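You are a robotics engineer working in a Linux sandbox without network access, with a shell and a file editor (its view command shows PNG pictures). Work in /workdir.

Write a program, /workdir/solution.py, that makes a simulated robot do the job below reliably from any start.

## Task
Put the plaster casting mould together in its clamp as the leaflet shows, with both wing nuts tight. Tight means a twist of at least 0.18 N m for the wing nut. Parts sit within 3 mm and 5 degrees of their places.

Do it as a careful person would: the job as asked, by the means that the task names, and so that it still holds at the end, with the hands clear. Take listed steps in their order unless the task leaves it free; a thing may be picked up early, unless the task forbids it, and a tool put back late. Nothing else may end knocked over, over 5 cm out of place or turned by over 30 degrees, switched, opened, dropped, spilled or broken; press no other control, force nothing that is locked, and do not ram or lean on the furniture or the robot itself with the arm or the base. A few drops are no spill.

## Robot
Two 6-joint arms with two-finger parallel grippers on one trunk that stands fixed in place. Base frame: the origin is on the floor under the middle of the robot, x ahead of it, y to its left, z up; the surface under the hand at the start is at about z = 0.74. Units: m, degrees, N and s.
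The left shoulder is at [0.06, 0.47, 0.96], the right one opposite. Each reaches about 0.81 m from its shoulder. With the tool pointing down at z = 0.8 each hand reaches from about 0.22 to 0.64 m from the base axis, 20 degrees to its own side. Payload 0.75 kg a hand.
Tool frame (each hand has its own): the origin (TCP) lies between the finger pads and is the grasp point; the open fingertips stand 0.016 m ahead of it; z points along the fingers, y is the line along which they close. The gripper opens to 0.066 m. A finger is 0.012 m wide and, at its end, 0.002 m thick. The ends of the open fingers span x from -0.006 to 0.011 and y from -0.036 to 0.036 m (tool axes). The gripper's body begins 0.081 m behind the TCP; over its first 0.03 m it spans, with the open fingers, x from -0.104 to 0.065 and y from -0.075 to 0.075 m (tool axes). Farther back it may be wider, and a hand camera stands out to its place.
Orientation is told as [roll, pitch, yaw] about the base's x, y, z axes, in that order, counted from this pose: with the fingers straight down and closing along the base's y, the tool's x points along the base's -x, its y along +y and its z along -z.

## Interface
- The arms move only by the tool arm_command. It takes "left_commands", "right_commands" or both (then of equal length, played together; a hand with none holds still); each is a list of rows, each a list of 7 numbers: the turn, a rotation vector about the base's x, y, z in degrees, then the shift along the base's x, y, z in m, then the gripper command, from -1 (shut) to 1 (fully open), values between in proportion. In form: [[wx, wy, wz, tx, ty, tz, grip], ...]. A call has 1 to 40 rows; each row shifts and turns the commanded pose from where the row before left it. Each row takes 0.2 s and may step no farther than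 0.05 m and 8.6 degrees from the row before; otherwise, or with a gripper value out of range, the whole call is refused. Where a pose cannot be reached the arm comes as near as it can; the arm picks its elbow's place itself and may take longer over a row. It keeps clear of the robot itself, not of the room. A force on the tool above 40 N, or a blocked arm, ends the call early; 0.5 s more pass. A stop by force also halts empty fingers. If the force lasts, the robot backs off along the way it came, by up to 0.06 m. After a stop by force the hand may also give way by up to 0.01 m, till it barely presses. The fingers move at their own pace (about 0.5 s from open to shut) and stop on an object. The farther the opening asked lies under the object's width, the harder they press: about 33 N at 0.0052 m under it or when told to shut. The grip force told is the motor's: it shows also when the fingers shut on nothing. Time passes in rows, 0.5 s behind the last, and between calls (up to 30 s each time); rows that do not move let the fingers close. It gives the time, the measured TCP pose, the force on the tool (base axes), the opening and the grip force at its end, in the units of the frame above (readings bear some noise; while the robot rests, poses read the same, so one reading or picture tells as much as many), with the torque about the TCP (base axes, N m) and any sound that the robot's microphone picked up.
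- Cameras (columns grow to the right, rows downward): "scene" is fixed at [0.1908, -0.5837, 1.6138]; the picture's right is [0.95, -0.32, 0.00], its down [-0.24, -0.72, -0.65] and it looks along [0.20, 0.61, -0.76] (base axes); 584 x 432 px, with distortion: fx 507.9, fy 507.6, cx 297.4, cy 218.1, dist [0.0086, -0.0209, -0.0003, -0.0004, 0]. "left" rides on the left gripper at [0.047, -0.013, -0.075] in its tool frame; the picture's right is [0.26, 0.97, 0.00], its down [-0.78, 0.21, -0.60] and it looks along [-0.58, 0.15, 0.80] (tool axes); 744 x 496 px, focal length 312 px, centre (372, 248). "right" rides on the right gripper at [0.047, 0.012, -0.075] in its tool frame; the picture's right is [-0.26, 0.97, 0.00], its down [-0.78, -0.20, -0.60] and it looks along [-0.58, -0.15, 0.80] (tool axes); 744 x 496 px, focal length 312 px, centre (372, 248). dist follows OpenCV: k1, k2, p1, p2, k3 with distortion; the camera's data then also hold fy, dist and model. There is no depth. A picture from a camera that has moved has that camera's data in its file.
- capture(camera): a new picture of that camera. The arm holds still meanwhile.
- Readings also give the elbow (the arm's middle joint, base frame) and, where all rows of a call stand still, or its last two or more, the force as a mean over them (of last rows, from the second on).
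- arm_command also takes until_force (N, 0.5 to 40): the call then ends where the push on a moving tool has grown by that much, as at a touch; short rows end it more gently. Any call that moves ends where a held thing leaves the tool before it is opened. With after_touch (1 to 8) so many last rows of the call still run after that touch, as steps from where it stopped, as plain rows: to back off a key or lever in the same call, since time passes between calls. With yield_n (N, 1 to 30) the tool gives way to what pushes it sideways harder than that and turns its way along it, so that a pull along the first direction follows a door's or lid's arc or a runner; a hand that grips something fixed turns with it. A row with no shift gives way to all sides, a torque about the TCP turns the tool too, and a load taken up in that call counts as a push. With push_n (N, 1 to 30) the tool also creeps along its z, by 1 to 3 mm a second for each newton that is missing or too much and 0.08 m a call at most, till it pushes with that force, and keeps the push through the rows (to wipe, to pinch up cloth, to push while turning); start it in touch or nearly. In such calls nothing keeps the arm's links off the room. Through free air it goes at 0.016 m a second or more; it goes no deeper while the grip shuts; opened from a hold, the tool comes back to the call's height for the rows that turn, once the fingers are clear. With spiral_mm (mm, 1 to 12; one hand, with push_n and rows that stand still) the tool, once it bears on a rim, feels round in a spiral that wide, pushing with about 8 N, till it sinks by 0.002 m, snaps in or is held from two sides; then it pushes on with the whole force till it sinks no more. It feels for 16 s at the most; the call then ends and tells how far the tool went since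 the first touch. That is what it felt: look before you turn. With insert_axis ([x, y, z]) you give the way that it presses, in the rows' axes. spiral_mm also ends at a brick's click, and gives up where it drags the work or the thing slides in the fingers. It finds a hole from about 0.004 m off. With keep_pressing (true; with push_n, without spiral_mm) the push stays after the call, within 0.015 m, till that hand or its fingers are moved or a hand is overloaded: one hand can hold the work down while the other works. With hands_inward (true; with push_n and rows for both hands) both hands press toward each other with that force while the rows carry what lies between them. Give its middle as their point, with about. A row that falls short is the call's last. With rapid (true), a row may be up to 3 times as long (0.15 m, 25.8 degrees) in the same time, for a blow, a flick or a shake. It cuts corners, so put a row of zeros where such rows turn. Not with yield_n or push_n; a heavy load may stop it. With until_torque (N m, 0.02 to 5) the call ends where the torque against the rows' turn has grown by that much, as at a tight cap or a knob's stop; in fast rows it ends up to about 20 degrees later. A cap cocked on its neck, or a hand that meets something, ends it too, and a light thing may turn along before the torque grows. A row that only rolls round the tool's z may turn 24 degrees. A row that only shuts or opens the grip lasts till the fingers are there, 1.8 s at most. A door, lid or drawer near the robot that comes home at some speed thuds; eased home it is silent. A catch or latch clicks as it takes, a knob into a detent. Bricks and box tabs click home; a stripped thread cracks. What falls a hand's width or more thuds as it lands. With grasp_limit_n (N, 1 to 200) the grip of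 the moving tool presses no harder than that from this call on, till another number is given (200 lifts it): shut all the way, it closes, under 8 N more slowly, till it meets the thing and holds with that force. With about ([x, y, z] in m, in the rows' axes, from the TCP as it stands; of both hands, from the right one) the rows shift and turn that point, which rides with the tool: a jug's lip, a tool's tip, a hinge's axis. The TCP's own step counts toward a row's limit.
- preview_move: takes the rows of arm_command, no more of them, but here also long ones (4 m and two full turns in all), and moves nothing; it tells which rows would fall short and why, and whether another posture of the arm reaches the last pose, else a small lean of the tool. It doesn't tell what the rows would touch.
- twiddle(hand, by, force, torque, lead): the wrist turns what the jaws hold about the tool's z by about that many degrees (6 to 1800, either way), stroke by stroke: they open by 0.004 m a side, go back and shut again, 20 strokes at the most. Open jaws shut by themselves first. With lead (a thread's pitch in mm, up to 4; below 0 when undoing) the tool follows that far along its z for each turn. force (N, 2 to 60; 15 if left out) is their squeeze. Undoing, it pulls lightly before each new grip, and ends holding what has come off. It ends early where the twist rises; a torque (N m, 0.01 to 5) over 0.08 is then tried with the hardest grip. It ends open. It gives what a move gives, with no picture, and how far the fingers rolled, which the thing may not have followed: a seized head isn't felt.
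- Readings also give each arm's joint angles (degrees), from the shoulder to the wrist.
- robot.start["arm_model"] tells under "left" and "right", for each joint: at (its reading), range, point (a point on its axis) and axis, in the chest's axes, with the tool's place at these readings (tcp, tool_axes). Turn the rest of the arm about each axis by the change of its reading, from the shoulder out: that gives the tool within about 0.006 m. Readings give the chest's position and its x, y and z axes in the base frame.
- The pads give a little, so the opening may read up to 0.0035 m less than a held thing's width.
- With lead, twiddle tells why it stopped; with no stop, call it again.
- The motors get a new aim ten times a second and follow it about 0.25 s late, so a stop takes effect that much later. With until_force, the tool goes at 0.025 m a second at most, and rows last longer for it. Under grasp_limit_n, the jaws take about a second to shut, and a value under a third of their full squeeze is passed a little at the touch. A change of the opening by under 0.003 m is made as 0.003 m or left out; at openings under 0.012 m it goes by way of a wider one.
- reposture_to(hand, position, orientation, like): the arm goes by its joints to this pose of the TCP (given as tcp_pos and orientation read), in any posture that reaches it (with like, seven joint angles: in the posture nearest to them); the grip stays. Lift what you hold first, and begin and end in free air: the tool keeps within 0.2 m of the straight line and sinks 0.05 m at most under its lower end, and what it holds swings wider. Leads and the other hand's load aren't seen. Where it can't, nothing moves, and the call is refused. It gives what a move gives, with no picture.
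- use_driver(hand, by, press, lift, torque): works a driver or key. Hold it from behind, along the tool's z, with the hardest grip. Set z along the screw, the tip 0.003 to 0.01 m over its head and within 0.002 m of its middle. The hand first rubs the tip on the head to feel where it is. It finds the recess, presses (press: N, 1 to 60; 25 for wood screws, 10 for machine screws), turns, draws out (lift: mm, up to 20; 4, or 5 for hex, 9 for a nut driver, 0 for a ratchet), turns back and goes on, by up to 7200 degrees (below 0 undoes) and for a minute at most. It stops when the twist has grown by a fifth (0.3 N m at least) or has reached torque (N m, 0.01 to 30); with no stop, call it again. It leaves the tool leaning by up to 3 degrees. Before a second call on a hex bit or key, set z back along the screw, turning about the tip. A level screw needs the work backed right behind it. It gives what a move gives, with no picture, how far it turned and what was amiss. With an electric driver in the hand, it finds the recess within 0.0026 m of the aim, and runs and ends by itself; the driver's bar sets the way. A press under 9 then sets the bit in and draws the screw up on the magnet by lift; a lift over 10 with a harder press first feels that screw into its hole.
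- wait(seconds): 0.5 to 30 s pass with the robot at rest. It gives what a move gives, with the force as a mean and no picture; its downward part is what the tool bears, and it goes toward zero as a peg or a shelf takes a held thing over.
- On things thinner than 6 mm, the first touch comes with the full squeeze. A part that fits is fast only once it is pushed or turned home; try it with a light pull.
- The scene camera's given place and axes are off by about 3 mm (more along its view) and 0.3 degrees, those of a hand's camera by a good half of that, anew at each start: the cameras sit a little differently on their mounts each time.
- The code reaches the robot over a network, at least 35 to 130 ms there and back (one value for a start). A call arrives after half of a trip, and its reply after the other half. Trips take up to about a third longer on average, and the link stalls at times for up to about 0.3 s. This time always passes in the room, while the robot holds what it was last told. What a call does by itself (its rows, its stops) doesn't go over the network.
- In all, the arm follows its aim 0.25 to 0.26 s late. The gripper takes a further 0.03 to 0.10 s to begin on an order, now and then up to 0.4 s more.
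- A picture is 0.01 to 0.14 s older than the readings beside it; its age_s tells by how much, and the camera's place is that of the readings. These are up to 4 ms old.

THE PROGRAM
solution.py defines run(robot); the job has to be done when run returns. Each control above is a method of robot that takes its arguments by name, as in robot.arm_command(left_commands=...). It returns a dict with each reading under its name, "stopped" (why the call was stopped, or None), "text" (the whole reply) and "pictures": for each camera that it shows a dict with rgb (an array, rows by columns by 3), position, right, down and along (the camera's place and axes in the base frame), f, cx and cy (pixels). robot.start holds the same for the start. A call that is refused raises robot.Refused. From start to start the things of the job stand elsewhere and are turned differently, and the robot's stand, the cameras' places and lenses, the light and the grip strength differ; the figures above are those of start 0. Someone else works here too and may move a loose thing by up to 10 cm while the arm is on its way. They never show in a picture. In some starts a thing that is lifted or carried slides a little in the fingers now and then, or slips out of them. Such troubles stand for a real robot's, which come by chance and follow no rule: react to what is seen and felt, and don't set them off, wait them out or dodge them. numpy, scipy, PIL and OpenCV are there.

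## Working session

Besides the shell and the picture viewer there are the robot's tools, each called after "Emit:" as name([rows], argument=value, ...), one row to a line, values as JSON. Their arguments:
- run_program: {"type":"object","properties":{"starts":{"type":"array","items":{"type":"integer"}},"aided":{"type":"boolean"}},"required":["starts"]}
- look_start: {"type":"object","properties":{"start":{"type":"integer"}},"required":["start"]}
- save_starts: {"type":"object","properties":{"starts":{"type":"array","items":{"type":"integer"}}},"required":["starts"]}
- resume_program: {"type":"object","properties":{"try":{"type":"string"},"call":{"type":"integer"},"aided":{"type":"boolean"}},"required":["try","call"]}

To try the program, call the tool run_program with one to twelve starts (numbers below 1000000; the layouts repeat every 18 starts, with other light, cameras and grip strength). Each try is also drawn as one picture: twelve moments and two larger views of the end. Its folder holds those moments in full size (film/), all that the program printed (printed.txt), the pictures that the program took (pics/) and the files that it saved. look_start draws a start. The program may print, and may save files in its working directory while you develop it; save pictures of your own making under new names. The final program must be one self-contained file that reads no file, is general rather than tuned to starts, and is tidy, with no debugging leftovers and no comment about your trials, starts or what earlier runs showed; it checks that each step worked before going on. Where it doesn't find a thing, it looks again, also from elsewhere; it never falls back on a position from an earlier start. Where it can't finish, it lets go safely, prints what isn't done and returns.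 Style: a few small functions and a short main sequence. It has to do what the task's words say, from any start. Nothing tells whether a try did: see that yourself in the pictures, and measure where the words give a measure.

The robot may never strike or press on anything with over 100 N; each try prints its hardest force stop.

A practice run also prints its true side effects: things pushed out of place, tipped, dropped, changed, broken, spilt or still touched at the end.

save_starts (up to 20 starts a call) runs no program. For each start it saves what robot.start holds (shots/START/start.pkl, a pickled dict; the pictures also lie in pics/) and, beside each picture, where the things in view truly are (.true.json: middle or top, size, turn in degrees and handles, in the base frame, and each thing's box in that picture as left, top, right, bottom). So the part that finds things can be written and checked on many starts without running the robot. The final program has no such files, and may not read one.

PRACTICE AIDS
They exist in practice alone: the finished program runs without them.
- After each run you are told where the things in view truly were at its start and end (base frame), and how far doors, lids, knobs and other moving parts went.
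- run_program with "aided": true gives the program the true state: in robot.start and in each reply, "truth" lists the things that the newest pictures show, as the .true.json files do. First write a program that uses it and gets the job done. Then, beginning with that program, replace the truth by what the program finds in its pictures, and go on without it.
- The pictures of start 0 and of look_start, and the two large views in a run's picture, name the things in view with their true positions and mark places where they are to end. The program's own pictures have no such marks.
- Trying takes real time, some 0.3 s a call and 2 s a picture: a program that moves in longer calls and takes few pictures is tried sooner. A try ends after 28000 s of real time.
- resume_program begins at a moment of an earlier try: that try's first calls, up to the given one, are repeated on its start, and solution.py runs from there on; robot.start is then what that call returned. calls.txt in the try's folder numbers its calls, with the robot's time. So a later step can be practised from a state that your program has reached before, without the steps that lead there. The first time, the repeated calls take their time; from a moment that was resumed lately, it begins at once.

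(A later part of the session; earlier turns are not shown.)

```bash
cd /workdir; cat runs/020_start0/printed.txt | grep -v "settle\|look" | cut -c1-200
```

```text
[383 608s]    nut z 138.23 yaw 45 0.85147685 [(0.864, 90.0, 0), (0.888, -44.0, 0), (0.888, 92.0, 0)]
[388 613s]    nut z 138.27 yaw 45 0.838058 [(0.864, 90.0, 0), (0.888, -44.0, 0), (0.888, 92.0, 0)]
[388 613s]  w 52.4 q7 4.3 lag [ 0.3 -2.  -1.6  0.1  0.2 -0.3] F [0.2, -0.2, -3.1] Tz 0.05
[394 621s] end w 25.5 q7 150.7 lag [-0.2 -1.8 -0.6 -0.   0.1  0.5] F [6.9, 6.2, -0.8] Tz -0.11
[396 622s]    nut z 137.54 yaw 39 0.87197024 [(0.864, 90.0, 0), (0.887, 129.0, 0), (0.888, 92.0, 0)]
[401 630s] end w 25.5 q7 157.0 lag [-0.5 -1.9 -0.3 -0.2  0.1  0.8] F [8.3, 10.0, 0.3] Tz -0.08
[403 631s]    nut z 136.87 yaw 33 0.8870239 [(0.864, 90.0, 0), (0.886, -57.0, 0), (0.888, 92.0, 0)]
[407 639s] end w 25.8 q7 163.3 lag [-0.4 -1.2  0.2  0.1 -0.6  0.4] F [-7.0, -5.5, -1.8] Tz -0.11
[409 640s]    nut z 136.15 yaw 24 0.85245043 [(0.864, 90.0, 0), (0.886, 114.0, 0), (0.888, 92.0, 0)]
[413 647s] end w 25.8 q7 164.3 lag [-0.3 -2.2 -0.1  0.1 -0.7  0.7] F [-0.9, 0.5, -2.9] Tz -0.08
[415 648s]    nut z 135.36 yaw 27 0.8249716 [(0.864, 90.0, 0), (0.885, -63.0, 0), (0.888, 92.0, 0)]
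[419 656s] end w 26.2 q7 164.3 lag [-0.5 -2.   0.1 -0.2 -0.3  0.7] F [7.1, 7.6, 1.8] Tz -0.09
[421 657s]    nut z 134.90 yaw 26 0.83155364 [(0.864, 90.0, 0), (0.884, 116.0, 0), (0.888, 92.0, 0)]
[427 666s] end w 26.2 q7 164.6 lag [-0.  -0.9 -0.3  0.1 -0.5  0.4] F [-3.4, -1.8, 0.1] Tz -0.14
[429 667s]    nut z 134.32 yaw 10 0.8072631 [(0.864, 90.0, 0), (0.884, -81.0, 0), (0.888, 92.0, 0)]
[433 675s] end w 26.2 q7 164.5 lag [ 0.1 -1.2 -0.2  0.1 -0.7  0.5] F [-3.6, -2.8, -0.2] Tz -0.06
[435 676s]    nut z 133.83 yaw 17 0.78678316 [(0.864, 90.0, 0), (0.883, 107.0, 0), (0.888, 92.0, 0)]
[439 683s] end w 26.6 q7 164.6 lag [-0.4 -1.9 -0.5  0.1 -0.6  0.4] F [-6.6, -5.4, -3.6] Tz -0.08
[441 684s]    nut z 133.40 yaw 26 0.8250367 [(0.864, 90.0, 0), (0.883, -64.0, 0), (0.888, 92.0, 0)]
[445 692s] end w 25.8 q7 164.6 lag [-0.5 -1.5 -0.7 -0.1 -0.   0.4] F [1.9, 3.4, 0.9] Tz -0.09
[447 693s]    nut z 132.88 yaw 26 0.81928116 [(0.864, 90.0, 0), (0.882, 116.0, 0), (0.888, 92.0, 0)]
[452 701s] end w 25.8 q7 164.4 lag [-0.  -0.8 -0.7  0.1 -0.4  0.6] F [-2.4, -1.2, 1.2] Tz -0.07
[454 702s]    nut z 132.27 yaw 32 0.3116942 [(0.864, 90.0, 0), (0.881, -89.0, 0), (0.888, 92.0, 0)]
[461 712s] end w 25.8 q7 163.8 lag [ 0.2 -0.9 -0.6  0.1 -0.3  0.5] F [-5.9, -7.0, -0.6] Tz -0.07
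[463 714s]    nut z 131.20 yaw 9 0.81747955 [(0.864, 90.0, 0), (0.881, 99.0, 0), (0.888, 92.0, 0)]
[466 719s] MARK near
[467 719s] step w 25.8 q7 -13.1 lag [-0.2 -2.  -0.2 -0.1 -0.2  0.2] F [5.8, 5.9, -0.9] Tz -0.03
[468 720s] step w 25.8 q7 -3.2 lag [-0.2 -2.  -0.2 -0.2 -0.3  0.4] F [10.3, 9.1, -0.2] Tz -0.08
[469 721s] step w 25.8 q7 6.8 lag [-0.1 -1.7 -0.8 -0.   0.2  0.3] F [3.6, 1.8, -2.2] Tz -0.10
[470 722s] step w 25.8 q7 16.6 lag [-0.  -1.6 -0.9 -0.2  0.2  0.6] F [1.2, -0.7, -2.0] Tz -0.12
[471 722s] step w 26.2 q7 26.8 lag [ 0.  -1.7 -0.7 -0.2 -0.2  0.4] F [-1.4, -1.8, -2.7] Tz -0.09
[472 723s] step w 25.8 q7 36.9 lag [-0.1 -1.7 -0.6 -0.2 -0.1  0.3] F [4.6, 3.0, -1.4] Tz -0.12
[473 724s] step w 25.8 q7 46.6 lag [-0.1 -1.6 -1.  -0.3  0.4  0.6] F [6.0, 6.6, 0.5] Tz -0.12
[474 725s] step w 25.8 q7 56.9 lag [-0.1 -1.6 -0.6 -0.2 -0.2  0.2] F [-5.5, -5.2, -3.5] Tz -0.12
[475 725s] step w 25.8 q7 66.6 lag [-0.1 -1.7 -0.4 -0.2 -0.1  0.5] F [1.9, 2.0, -1.8] Tz -0.12
[476 726s] step w 26.2 q7 76.6 lag [-0.1 -1.6 -0.6 -0.1  0.1  0.5] F [7.0, 6.6, -0.3] Tz -0.08
[477 727s] step w 26.2 q7 86.9 lag [-0.1 -1.6 -0.6  0.1  0.2  0.2] F [1.2, 2.3, -2.5] Tz -0.08
[478 728s] step w 26.2 q7 97.0 lag [-0.1 -1.6 -0.6  0.1  0.   0.2] F [-2.5, -1.9, -1.4] Tz -0.12
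[479 729s] step w 26.2 q7 106.9 lag [-0.1 -1.6 -0.6  0.2 -0.   0.2] F [1.4, 1.5, -1.9] Tz -0.11
[480 730s] step w 26.2 q7 116.9 lag [-0.1 -1.6 -0.4  0.1 -0.4  0.3] F [-0.6, -0.4, -1.2] Tz -0.15
[481 730s] step w 26.2 q7 126.9 lag [-0.1 -1.5 -0.5  0.2 -0.4  0.3] F [-1.4, -2.4, -2.3] Tz -0.10
[482 731s] step w 26.2 q7 136.6 lag [-0.1 -1.6 -0.4  0.1 -0.3  0.5] F [0.0, -0.3, -0.5] Tz -0.13
[483 732s] step w 26.2 q7 146.9 lag [-0.1 -1.6 -0.4  0.1 -0.3  0.2] F [-0.5, -0.2, -1.4] Tz -0.11
[484 733s] step w 25.8 q7 157.1 lag [-0.1 -1.5 -0.8  0.1  0.   0.1] F [-0.3, -0.8, -1.1] Tz -0.11
[486 734s]    nut z 130.50 yaw 21 0.7914781 [(0.864, 90.0, 0), (0.88, -69.0, 0), (0.888, 92.0, 0)]
[494 743s] MARK near
[495 744s] step w 25.8 q7 -25.4 lag [ 0.4 -2.4  0.1 -0.2 -0.8  0.7] F [-1.9, -2.4, -2.8] Tz -0.10
[496 744s] step w 25.8 q7 -15.4 lag [ 0.3 -2.4  0.1 -0.3 -0.8  0.7] F [-1.2, -1.2, -3.6] Tz -0.11
[497 745s] step w 26.2 q7 -5.2 lag [ 0.3 -2.3 -0.  -0.3 -0.4  0.5] F [9.9, 8.9, -0.4] Tz -0.08
[498 746s] step w 26.2 q7 4.7 lag [ 0.3 -2.2 -0.1 -0.2 -0.3  0.6] F [7.3, 5.5, -1.0] Tz -0.10
[499 747s] step w 26.2 q7 14.7 lag [ 0.3 -2.1 -0.3 -0.1 -0.2  0.6] F [1.4, 0.5, -3.7] Tz -0.08
[500 748s] step w 26.2 q7 25.0 lag [ 0.3 -2.  -0.6 -0.  -0.1  0.3] F [8.8, 7.4, 0.4] Tz -0.07
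[501 748s] step w 26.2 q7 34.8 lag [ 0.4 -1.9 -0.6 -0.1 -0.1  0.5] F [4.3, 1.9, -2.5] Tz -0.13
[502 749s] step w 26.2 q7 44.8 lag [ 0.4 -1.9 -0.5  0.  -0.2  0.5] F [-0.7, -2.9, -3.8] Tz -0.10
[503 750s] step w 26.2 q7 54.8 lag [ 0.4 -1.9 -0.6  0.1  0.1  0.5] F [8.0, 6.3, -1.1] Tz -0.09
[504 751s] step w 26.2 q7 64.6 lag [ 0.5 -1.8 -0.7  0.   0.2  0.7] F [4.0, 2.4, -1.7] Tz -0.12
[505 752s] step w 26.2 q7 75.1 lag [ 0.5 -1.8 -0.7  0.1  0.   0.1] F [4.3, 2.4, -2.3] Tz -0.12
[506 752s] step w 26.2 q7 84.7 lag [ 0.5 -1.8 -0.7  0.2  0.   0.6] F [4.3, 2.5, -0.5] Tz -0.14
[507 753s] step w 26.2 q7 94.7 lag [ 0.5 -1.8 -0.8  0.2  0.1  0.6] F [-1.2, -2.8, -2.2] Tz -0.14
[508 754s] step w 26.2 q7 104.9 lag [ 0.5 -1.8 -0.8  0.3  0.   0.4] F [4.5, 2.4, -0.1] Tz -0.14
[509 755s] step w 26.2 q7 115.1 lag [ 0.6 -1.8 -0.8  0.3 -0.2  0.2] F [4.0, 0.7, -1.1] Tz -0.09
[510 756s] step w 26.2 q7 124.9 lag [ 0.5 -1.8 -0.8  0.3 -0.2  0.3] F [2.1, 1.4, -1.0] Tz -0.16
[511 756s] step w 26.2 q7 134.9 lag [ 0.5 -1.8 -0.8  0.3 -0.3  0.4] F [-0.6, -1.6, -2.1] Tz -0.13
[512 757s] step w 25.8 q7 145.1 lag [ 0.5 -1.7 -0.8  0.4 -0.4  0.2] F [-3.6, -5.4, -3.1] Tz -0.14
[513 758s] step w 26.2 q7 154.9 lag [ 0.4 -1.8 -0.8  0.3 -0.4  0.4] F [1.6, 0.5, -0.9] Tz -0.13
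[515 759s]    nut z 129.80 yaw 22 0.8427092 [(0.866, 90.0, 2), (0.879, 112.0, 0), (0.888, 92.0, 0)]
[525 770s] MARK near
[526 770s] step w 26.2 q7 -25.7 lag [ 0.4 -1.   0.  -0.3 -0.2  0.3] F [2.8, 1.9, 2.2] Tz -0.07
[527 771s] step w 26.2 q7 -15.8 lag [ 0.3 -1.   0.  -0.2 -0.2  0.3] F [0.0, 0.4, 0.9] Tz -0.11
[528 772s] step w 26.2 q7 -5.9 lag [ 0.3 -1.  -0.  -0.1 -0.2  0.5] F [-4.0, -5.9, -0.4] Tz -0.08
[529 773s] step w 26.2 q7 4.1 lag [ 0.3 -1.   0.1 -0.1 -0.1  0.5] F [1.8, 1.2, 1.9] Tz -0.15
[530 774s] step w 26.2 q7 13.9 lag [ 0.4 -1.   0.  -0.1 -0.   0.7] F [-1.9, -4.4, 0.0] Tz -0.09
[531 774s] step w 26.2 q7 24.0 lag [ 0.3 -1.   0.   0.  -0.3  0.6] F [-0.1, -0.2, 1.1] Tz -0.10
[532 775s] step w 26.2 q7 33.9 lag [ 0.4 -1.   0.  -0.  -0.3  0.7] F [2.3, 1.3, 3.6] Tz -0.09
[533 776s] step w 26.2 q7 43.9 lag [ 0.5 -1.  -0.  -0.1 -0.3  0.7] F [0.9, -1.3, 4.6] Tz -0.11
[534 777s] step w 26.6 q7 54.0 lag [ 0.4 -1.  -0.1  0.  -0.4  0.6] F [-2.7, -3.4, 1.9] Tz -0.13
[535 778s] step w 26.6 q7 64.1 lag [ 0.4 -1.  -0.  -0.  -0.6  0.5] F [-2.0, -4.5, 3.9] Tz -0.13
[536 778s] step w 27.0 q7 73.8 lag [ 0.3 -0.9 -0.2 -0.  -0.5  0.7] F [-0.1, -2.3, 3.8] Tz -0.11
[537 779s] step w 27.0 q7 84.1 lag [ 0.3 -0.9 -0.3  0.  -0.5  0.5] F [3.1, 2.0, 6.5] Tz -0.14
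[538 780s] step w 27.0 q7 94.1 lag [ 0.3 -1.1 -0.1 -0.  -0.7  0.5] F [-1.9, -3.0, 3.8] Tz -0.18
[539 781s] step w 26.6 q7 103.9 lag [ 0.3 -1.1 -0.3 -0.1 -0.2  0.6] F [3.6, 1.9, 2.6] Tz -0.11
[540 781s] step w 26.2 q7 114.1 lag [ 0.3 -1.  -0.5  0.1 -0.2  0.5] F [-3.5, -3.3, 2.0] Tz -0.15
[541 782s] step w 26.2 q7 124.2 lag [ 0.2 -0.9 -0.5  0.2 -0.2  0.4] F [-5.0, -4.1, 1.4] Tz -0.11
[542 783s] step w 26.2 q7 134.2 lag [ 0.2 -1.  -0.3  0.2 -0.5  0.4] F [-4.1, -4.9, 2.7] Tz -0.12
[543 784s] step w 26.2 q7 144.3 lag [ 0.1 -1.  -0.4  0.3 -0.4  0.3] F [-1.2, -0.5, 5.5] Tz -0.11
[544 784s] step w 26.2 q7 154.4 lag [ 0.1 -0.9 -0.5  0.4 -0.4  0.2] F [0.3, -0.4, 7.0] Tz -0.16
[545 785s] step w 26.2 q7 164.3 lag [-0.  -0.9 -0.5  0.4 -0.5  0.3] F [-6.0, -4.8, 2.2] Tz -0.13
[547 786s]    nut z 129.16 yaw 27 0.78831536 [(0.866, 91.0, 3), (0.879, -63.0, 0), (0.888, 92.0, 0)]
[551 792s] MARK near
[552 793s] step w 26.2 q7 -30.3 lag [-0.3 -0.8 -0.7 -0.1 -0.3  0.3] F [-4.6, -4.5, 0.3] Tz -0.07
[553 794s] step w 26.6 q7 -20.5 lag [-0.3 -0.8 -0.7 -0.1 -0.1  0.6] F [-2.4, -2.4, 0.8] Tz -0.08
[554 794s] step w 26.6 q7 -10.3 lag [-0.2 -0.8 -0.7 -0.2 -0.4  0.4] F [-0.7, -2.1, 1.4] Tz -0.12
[555 796s] step w 25.8 q7 -0.2 lag [-0.3 -0.8 -0.6 -0.3 -0.4  0.2] F [-7.6, -5.8, 0.1] Tz -0.03
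[556 796s] step w 25.8 q7 9.5 lag [-0.3 -0.9 -0.5 -0.3 -0.5  0.6] F [-4.8, -3.6, 1.5] Tz -0.15
[557 797s] step w 26.2 q7 19.5 lag [-0.3 -0.8 -0.7 -0.3 -0.2  0.5] F [-3.6, -2.5, 1.3] Tz -0.19
[558 798s] step w 26.2 q7 29.3 lag [-0.3 -0.9 -0.7 -0.4 -0.2  0.7] F [-4.4, -3.9, -0.1] Tz -0.12
[559 799s] step w 26.2 q7 39.6 lag [-0.3 -0.8 -0.7 -0.3 -0.1  0.5] F [0.3, 1.7, 1.4] Tz -0.14
[560 800s] step w 26.2 q7 49.4 lag [-0.3 -0.8 -0.7 -0.2 -0.   0.7] F [0.9, 0.5, 2.1] Tz -0.14
[561 800s] step w 26.2 q7 59.4 lag [-0.2 -0.9 -0.7 -0.1  0.1  0.6] F [4.5, 5.5, 2.9] Tz -0.17
[562 801s] step w 26.2 q7 69.6 lag [-0.2 -0.9 -0.6 -0.   0.3  0.5] F [-1.4, -1.4, -0.8] Tz -0.14
[563 802s] step w 26.2 q7 79.8 lag [-0.1 -0.8 -0.9 -0.   0.4  0.3] F [1.5, 1.6, 1.6] Tz -0.14
[564 803s] step w 26.2 q7 89.6 lag [-0.1 -0.9 -0.7  0.1  0.1  0.5] F [1.9, 0.9, 1.0] Tz -0.14
[565 804s] step w 26.6 q7 99.6 lag [-0.1 -0.8 -0.9  0.3  0.2  0.5] F [-1.2, -1.9, 0.3] Tz -0.12
[566 804s] step w 26.6 q7 109.5 lag [ 0.  -0.9 -0.8  0.3 -0.1  0.5] F [1.5, -0.3, 2.5] Tz -0.19
[567 805s] step w 26.6 q7 119.5 lag [ 0.1 -0.9 -1.   0.3 -0.1  0.6] F [4.0, 1.8, 3.6] Tz -0.18
[568 806s] step w 23.2 q7 129.9 lag [ 0.  -0.9 -0.9  0.1 -0.6  0.1] F [-3.5, -3.4, 3.2] Tz -0.23
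[569 807s] step w 26.2 q7 139.8 lag [-0.3 -0.8 -1.   0.1 -0.6  0.2] F [-10.2, -8.8, -1.8] Tz -0.18
[570 808s] step w 26.2 q7 149.9 lag [-0.3 -0.9 -0.9  0.2 -0.8  0.2] F [-12.8, -11.1, -0.4] Tz -0.18
[571 809s] step w 26.2 q7 159.5 lag [-0.3 -1.  -0.8  0.1 -0.9  0.6] F [-8.5, -7.9, -0.1] Tz -0.21
[573 810s]    nut z 129.05 yaw 23 0.7008325 [(0.867, 91.0, 4), (0.878, 113.0, 0), (0.888, 92.0, 3)]
[576 815s] MARK near
[577 816s] step w 26.2 q7 -27.3 lag [-0.2 -2.3  0.1 -0.2 -0.5  0.3] F [-0.3, 0.6, -0.6] Tz -0.04
[578 817s] step w 26.2 q7 -17.5 lag [-0.2 -2.3  0.1 -0.4 -0.4  0.5] F [0.8, 2.1, -1.4] Tz -0.09
[579 818s] step w 26.2 q7 -7.6 lag [-0.2 -2.3  0.2 -0.2 -0.6  0.6] F [4.7, 4.1, -1.4] Tz -0.16
[580 818s] step w 26.6 q7 2.4 lag [-0.2 -2.2  0.  -0.1 -0.4  0.6] F [6.3, 6.9, 0.0] Tz -0.18
[581 819s] step w 26.6 q7 12.6 lag [-0.2 -2.2 -0.  -0.1 -0.5  0.4] F [2.7, 2.3, 0.0] Tz -0.17
[582 820s] step w 26.2 q7 22.7 lag [-0.2 -2.2 -0.1 -0.1 -0.5  0.3] F [4.3, 5.7, 0.1] Tz -0.18
[583 821s] step w 26.6 q7 32.2 lag [-0.2 -2.1 -0.2 -0.1 -0.5  0.8] F [4.3, 4.0, 0.5] Tz -0.19
[584 822s] step w 26.6 q7 42.4 lag [-0.2 -2.  -0.5 -0.2 -0.3  0.6] F [5.1, 3.5, -1.3] Tz -0.19
[585 822s] step w 26.6 q7 52.5 lag [-0.2 -1.9 -0.6 -0.1 -0.3  0.5] F [6.2, 5.8, 0.5] Tz -0.23
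[586 823s] step w 26.6 q7 62.3 lag [-0.2 -1.9 -0.5 -0.2 -0.5  0.7] F [-0.2, 0.3, -2.8] Tz -0.21
[587 824s] step w 26.6 q7 72.6 lag [-0.2 -1.8 -0.8 -0.2 -0.2  0.4] F [-0.9, 0.2, -1.8] Tz -0.17
[588 825s] step w 26.6 q7 82.6 lag [-0.2 -1.8 -0.8 -0.1 -0.3  0.4] F [7.3, 4.7, 1.2] Tz -0.12
[589 826s] step w 26.6 q7 92.7 lag [-0.3 -1.8 -0.7 -0.  -0.4  0.3] F [0.6, 1.9, -2.1] Tz -0.21
[590 827s] STOPPED stopped in row 1 (right hand): the arm was blocked (hand on something outside); the commanded pose is now the measured one
[590 827s] step w 27.0 q7 93.6 lag [0. 0. 0. 0. 0. 0.] F [5.6, 3.8, 3.2] Tz -0.26
[591 828s] STOPPED stopped in row 1 (right hand): the arm was blocked (hand on something outside); the commanded pose is now the measured one
[591 828s] step w 27.0 q7 94.4 lag [0. 0. 0. 0. 0. 0.] F [4.6, 4.7, 2.3] Tz -0.16
[592 829s] STOPPED stopped in row 2 (right hand): the arm was blocked (hand on something outside); the commanded pose is now the measured one
[592 829s] step w 27.0 q7 94.9 lag [0. 0. 0. 0. 0. 0.] F [0.4, 0.1, -1.4] Tz -0.21
[593 830s] STOPPED stopped in row 2 (right hand): the arm was blocked (hand on something outside); the commanded pose is now the measured one
[593 830s] step w 27.4 q7 96.0 lag [0. 0. 0. 0. 0. 0.] F [3.7, -1.2, -1.2] Tz -2.08
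[593 830s] MARK tight
time_s: 830.0
left_tcp_pos: [0.1691, 0.2463, 1.0918]
left_orientation: [0.5, -1.1, -64.0]
left_contact_force: [-0.5, -0.2, -0.7]
left_torque: [0.01, 0.02, 0.01]
left_gripper_width: 0.0285
left_grasp_force: 0.1
left_joint angles: [64.4, -21.3, 0.0, 105.5, -0.5, 94.7, 0.3]
left_elbow: [0.0371, 0.518, 1.2612]
right_tcp_pos: [0.4842, -0.0841, 0.8963]
right_orientation: [6.9, -6.4, -50.4]
right_contact_force: [3.7, -1.2, -1.2]
right_torque: [-0.43, 1.18, 2.06]
right_gripper_width: 0.0274
right_grasp_force: 3.5
right_joint angles: [44.7, 44.7, 0.0, 52.6, -7.1, 76.4, 95.9]
right_elbow: [0.24, -0.2923, 1.131]
right joints allow a turn about the tool's z of: [80.0, -270.0]
chest position: [0.0002, -0.0, 0.96]
chest axes: [[1.0, 0.0, -0.0003], [0.0, 1.0, -0.0001], [0.0003, 0.0001, 1.0]]
stops so far: 4
stopped in row 2 (right hand): the arm was blocked (hand on something outside); the commanded pose is now the measured one
[594 831s] more w 27.4 q7 96.0 lag [ 0.   0.  -0.1  0.   0.1  2. ] F [5.6, 5.4, 3.4] Tz -0.97
[595 832s] more w 27.4 q7 96.2 lag [-0.1  0.  -0.1  0.2  0.1  3.8] F [3.0, -1.7, -1.6] Tz -1.97
time_s: 831.5
left_tcp_pos: [0.1691, 0.2463, 1.0918]
left_orientation: [0.5, -1.1, -64.0]
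left_contact_force: [0.2, -1.2, -0.3]
left_torque: [0.04, 0.02, 0.03]
left_gripper_width: 0.0285
left_grasp_force: 0.1
left_joint angles: [64.4, -21.3, 0.0, 105.5, -0.5, 94.7, 0.3]
left_elbow: [0.0371, 0.518, 1.2612]
right_tcp_pos: [0.4843, -0.084, 0.8964]
right_orientation: [7.0, -6.6, -50.5]
right_contact_force: [3.0, -1.7, -1.6]
right_torque: [-0.15, 0.6, 1.97]
right_gripper_width: 0.0274
right_grasp_force: 3.9
right_joint angles: [44.8, 44.7, 0.0, 52.6, -7.3, 76.4, 96.2]
right_elbow: [0.24, -0.2923, 1.131]
right joints allow a turn about the tool's z of: [70.0, -270.0]
chest position: [0.0001, -0.0, 0.96]
chest axes: [[1.0, 0.0, -0.0001], [0.0, 1.0, 0.0], [0.0001, 0.0, 1.0]]
stops so far: 4
[598 833s]    nut z 128.97 yaw 24 0.37625536 [(0.868, 91.0, 5), (0.878, 10.0, 0), (0.891, 92.0, 5)]
```

```bash
cd /workdir; ls; ls src dev runs; wc -l src/*.py dev/*.py; cat build.py
```

```text
base.py
build.py
dev
mont.py
old
pics
runs
shots
solution.py
src
start0
survey.py
topview.py
dev:
bundle.py
cmp.py
e1.py
e2.py
e3.py
e4.py
e5.py
e6.py
e7.py
e8.py
e9.py
ed.py
lib.py
log.py
show.py
t1.py
t2.py
t3.py
t4.py
t5.py
t6.py
t7.py
t8.py
t9.py
tail.py
tr.py

runs:
002_start1
003_start0
004_start0
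005_start0
006_start0
007_start0
009_start0
010_start18
011_start0
012_start0
013_start0
014_start0
015_start0
016_start0
017_start0
018_start0
019_start0
020_start0

src:
p1_shapes.py
p2_vision.py
p3_arm.py
p4_cell.py
p5_plan.py
p6_handle.py
  205 src/p1_shapes.py
  394 src/p2_vision.py
  185 src/p3_arm.py
  153 src/p4_cell.py
  147 src/p5_plan.py
  164 src/p6_handle.py
   88 dev/bundle.py
   14 dev/cmp.py
   11 dev/e1.py
   13 dev/e2.py
   18 dev/e3.py
   14 dev/e4.py
   29 dev/e5.py
   15 dev/e6.py
    7 dev/e7.py
    6 dev/e8.py
   41 dev/e9.py
    7 dev/ed.py
   28 dev/lib.py
   13 dev/log.py
   11 dev/show.py
   17 dev/t1.py
   19 dev/t2.py
    9 dev/t3.py
   13 dev/t4.py
    8 dev/t5.py
   54 dev/t6.py
   35 dev/t7.py
    8 dev/t8.py
   12 dev/t9.py
   76 dev/tail.py
    9 dev/tr.py
 1823 total
import sys,glob
parts=[open(f).read() for f in sorted(glob.glob('/workdir/src/p*.py'))]
if len(sys.argv)>1: parts+=[open('/workdir/dev/tail.py').read()]+[open('/workdir/dev/'+a).read() for a in sys.argv[1:]]
src=''.join(parts); compile(src,'solution.py','exec'); open('/workdir/solution.py','w').write(src); print(src.count('\n'),'lines')
```

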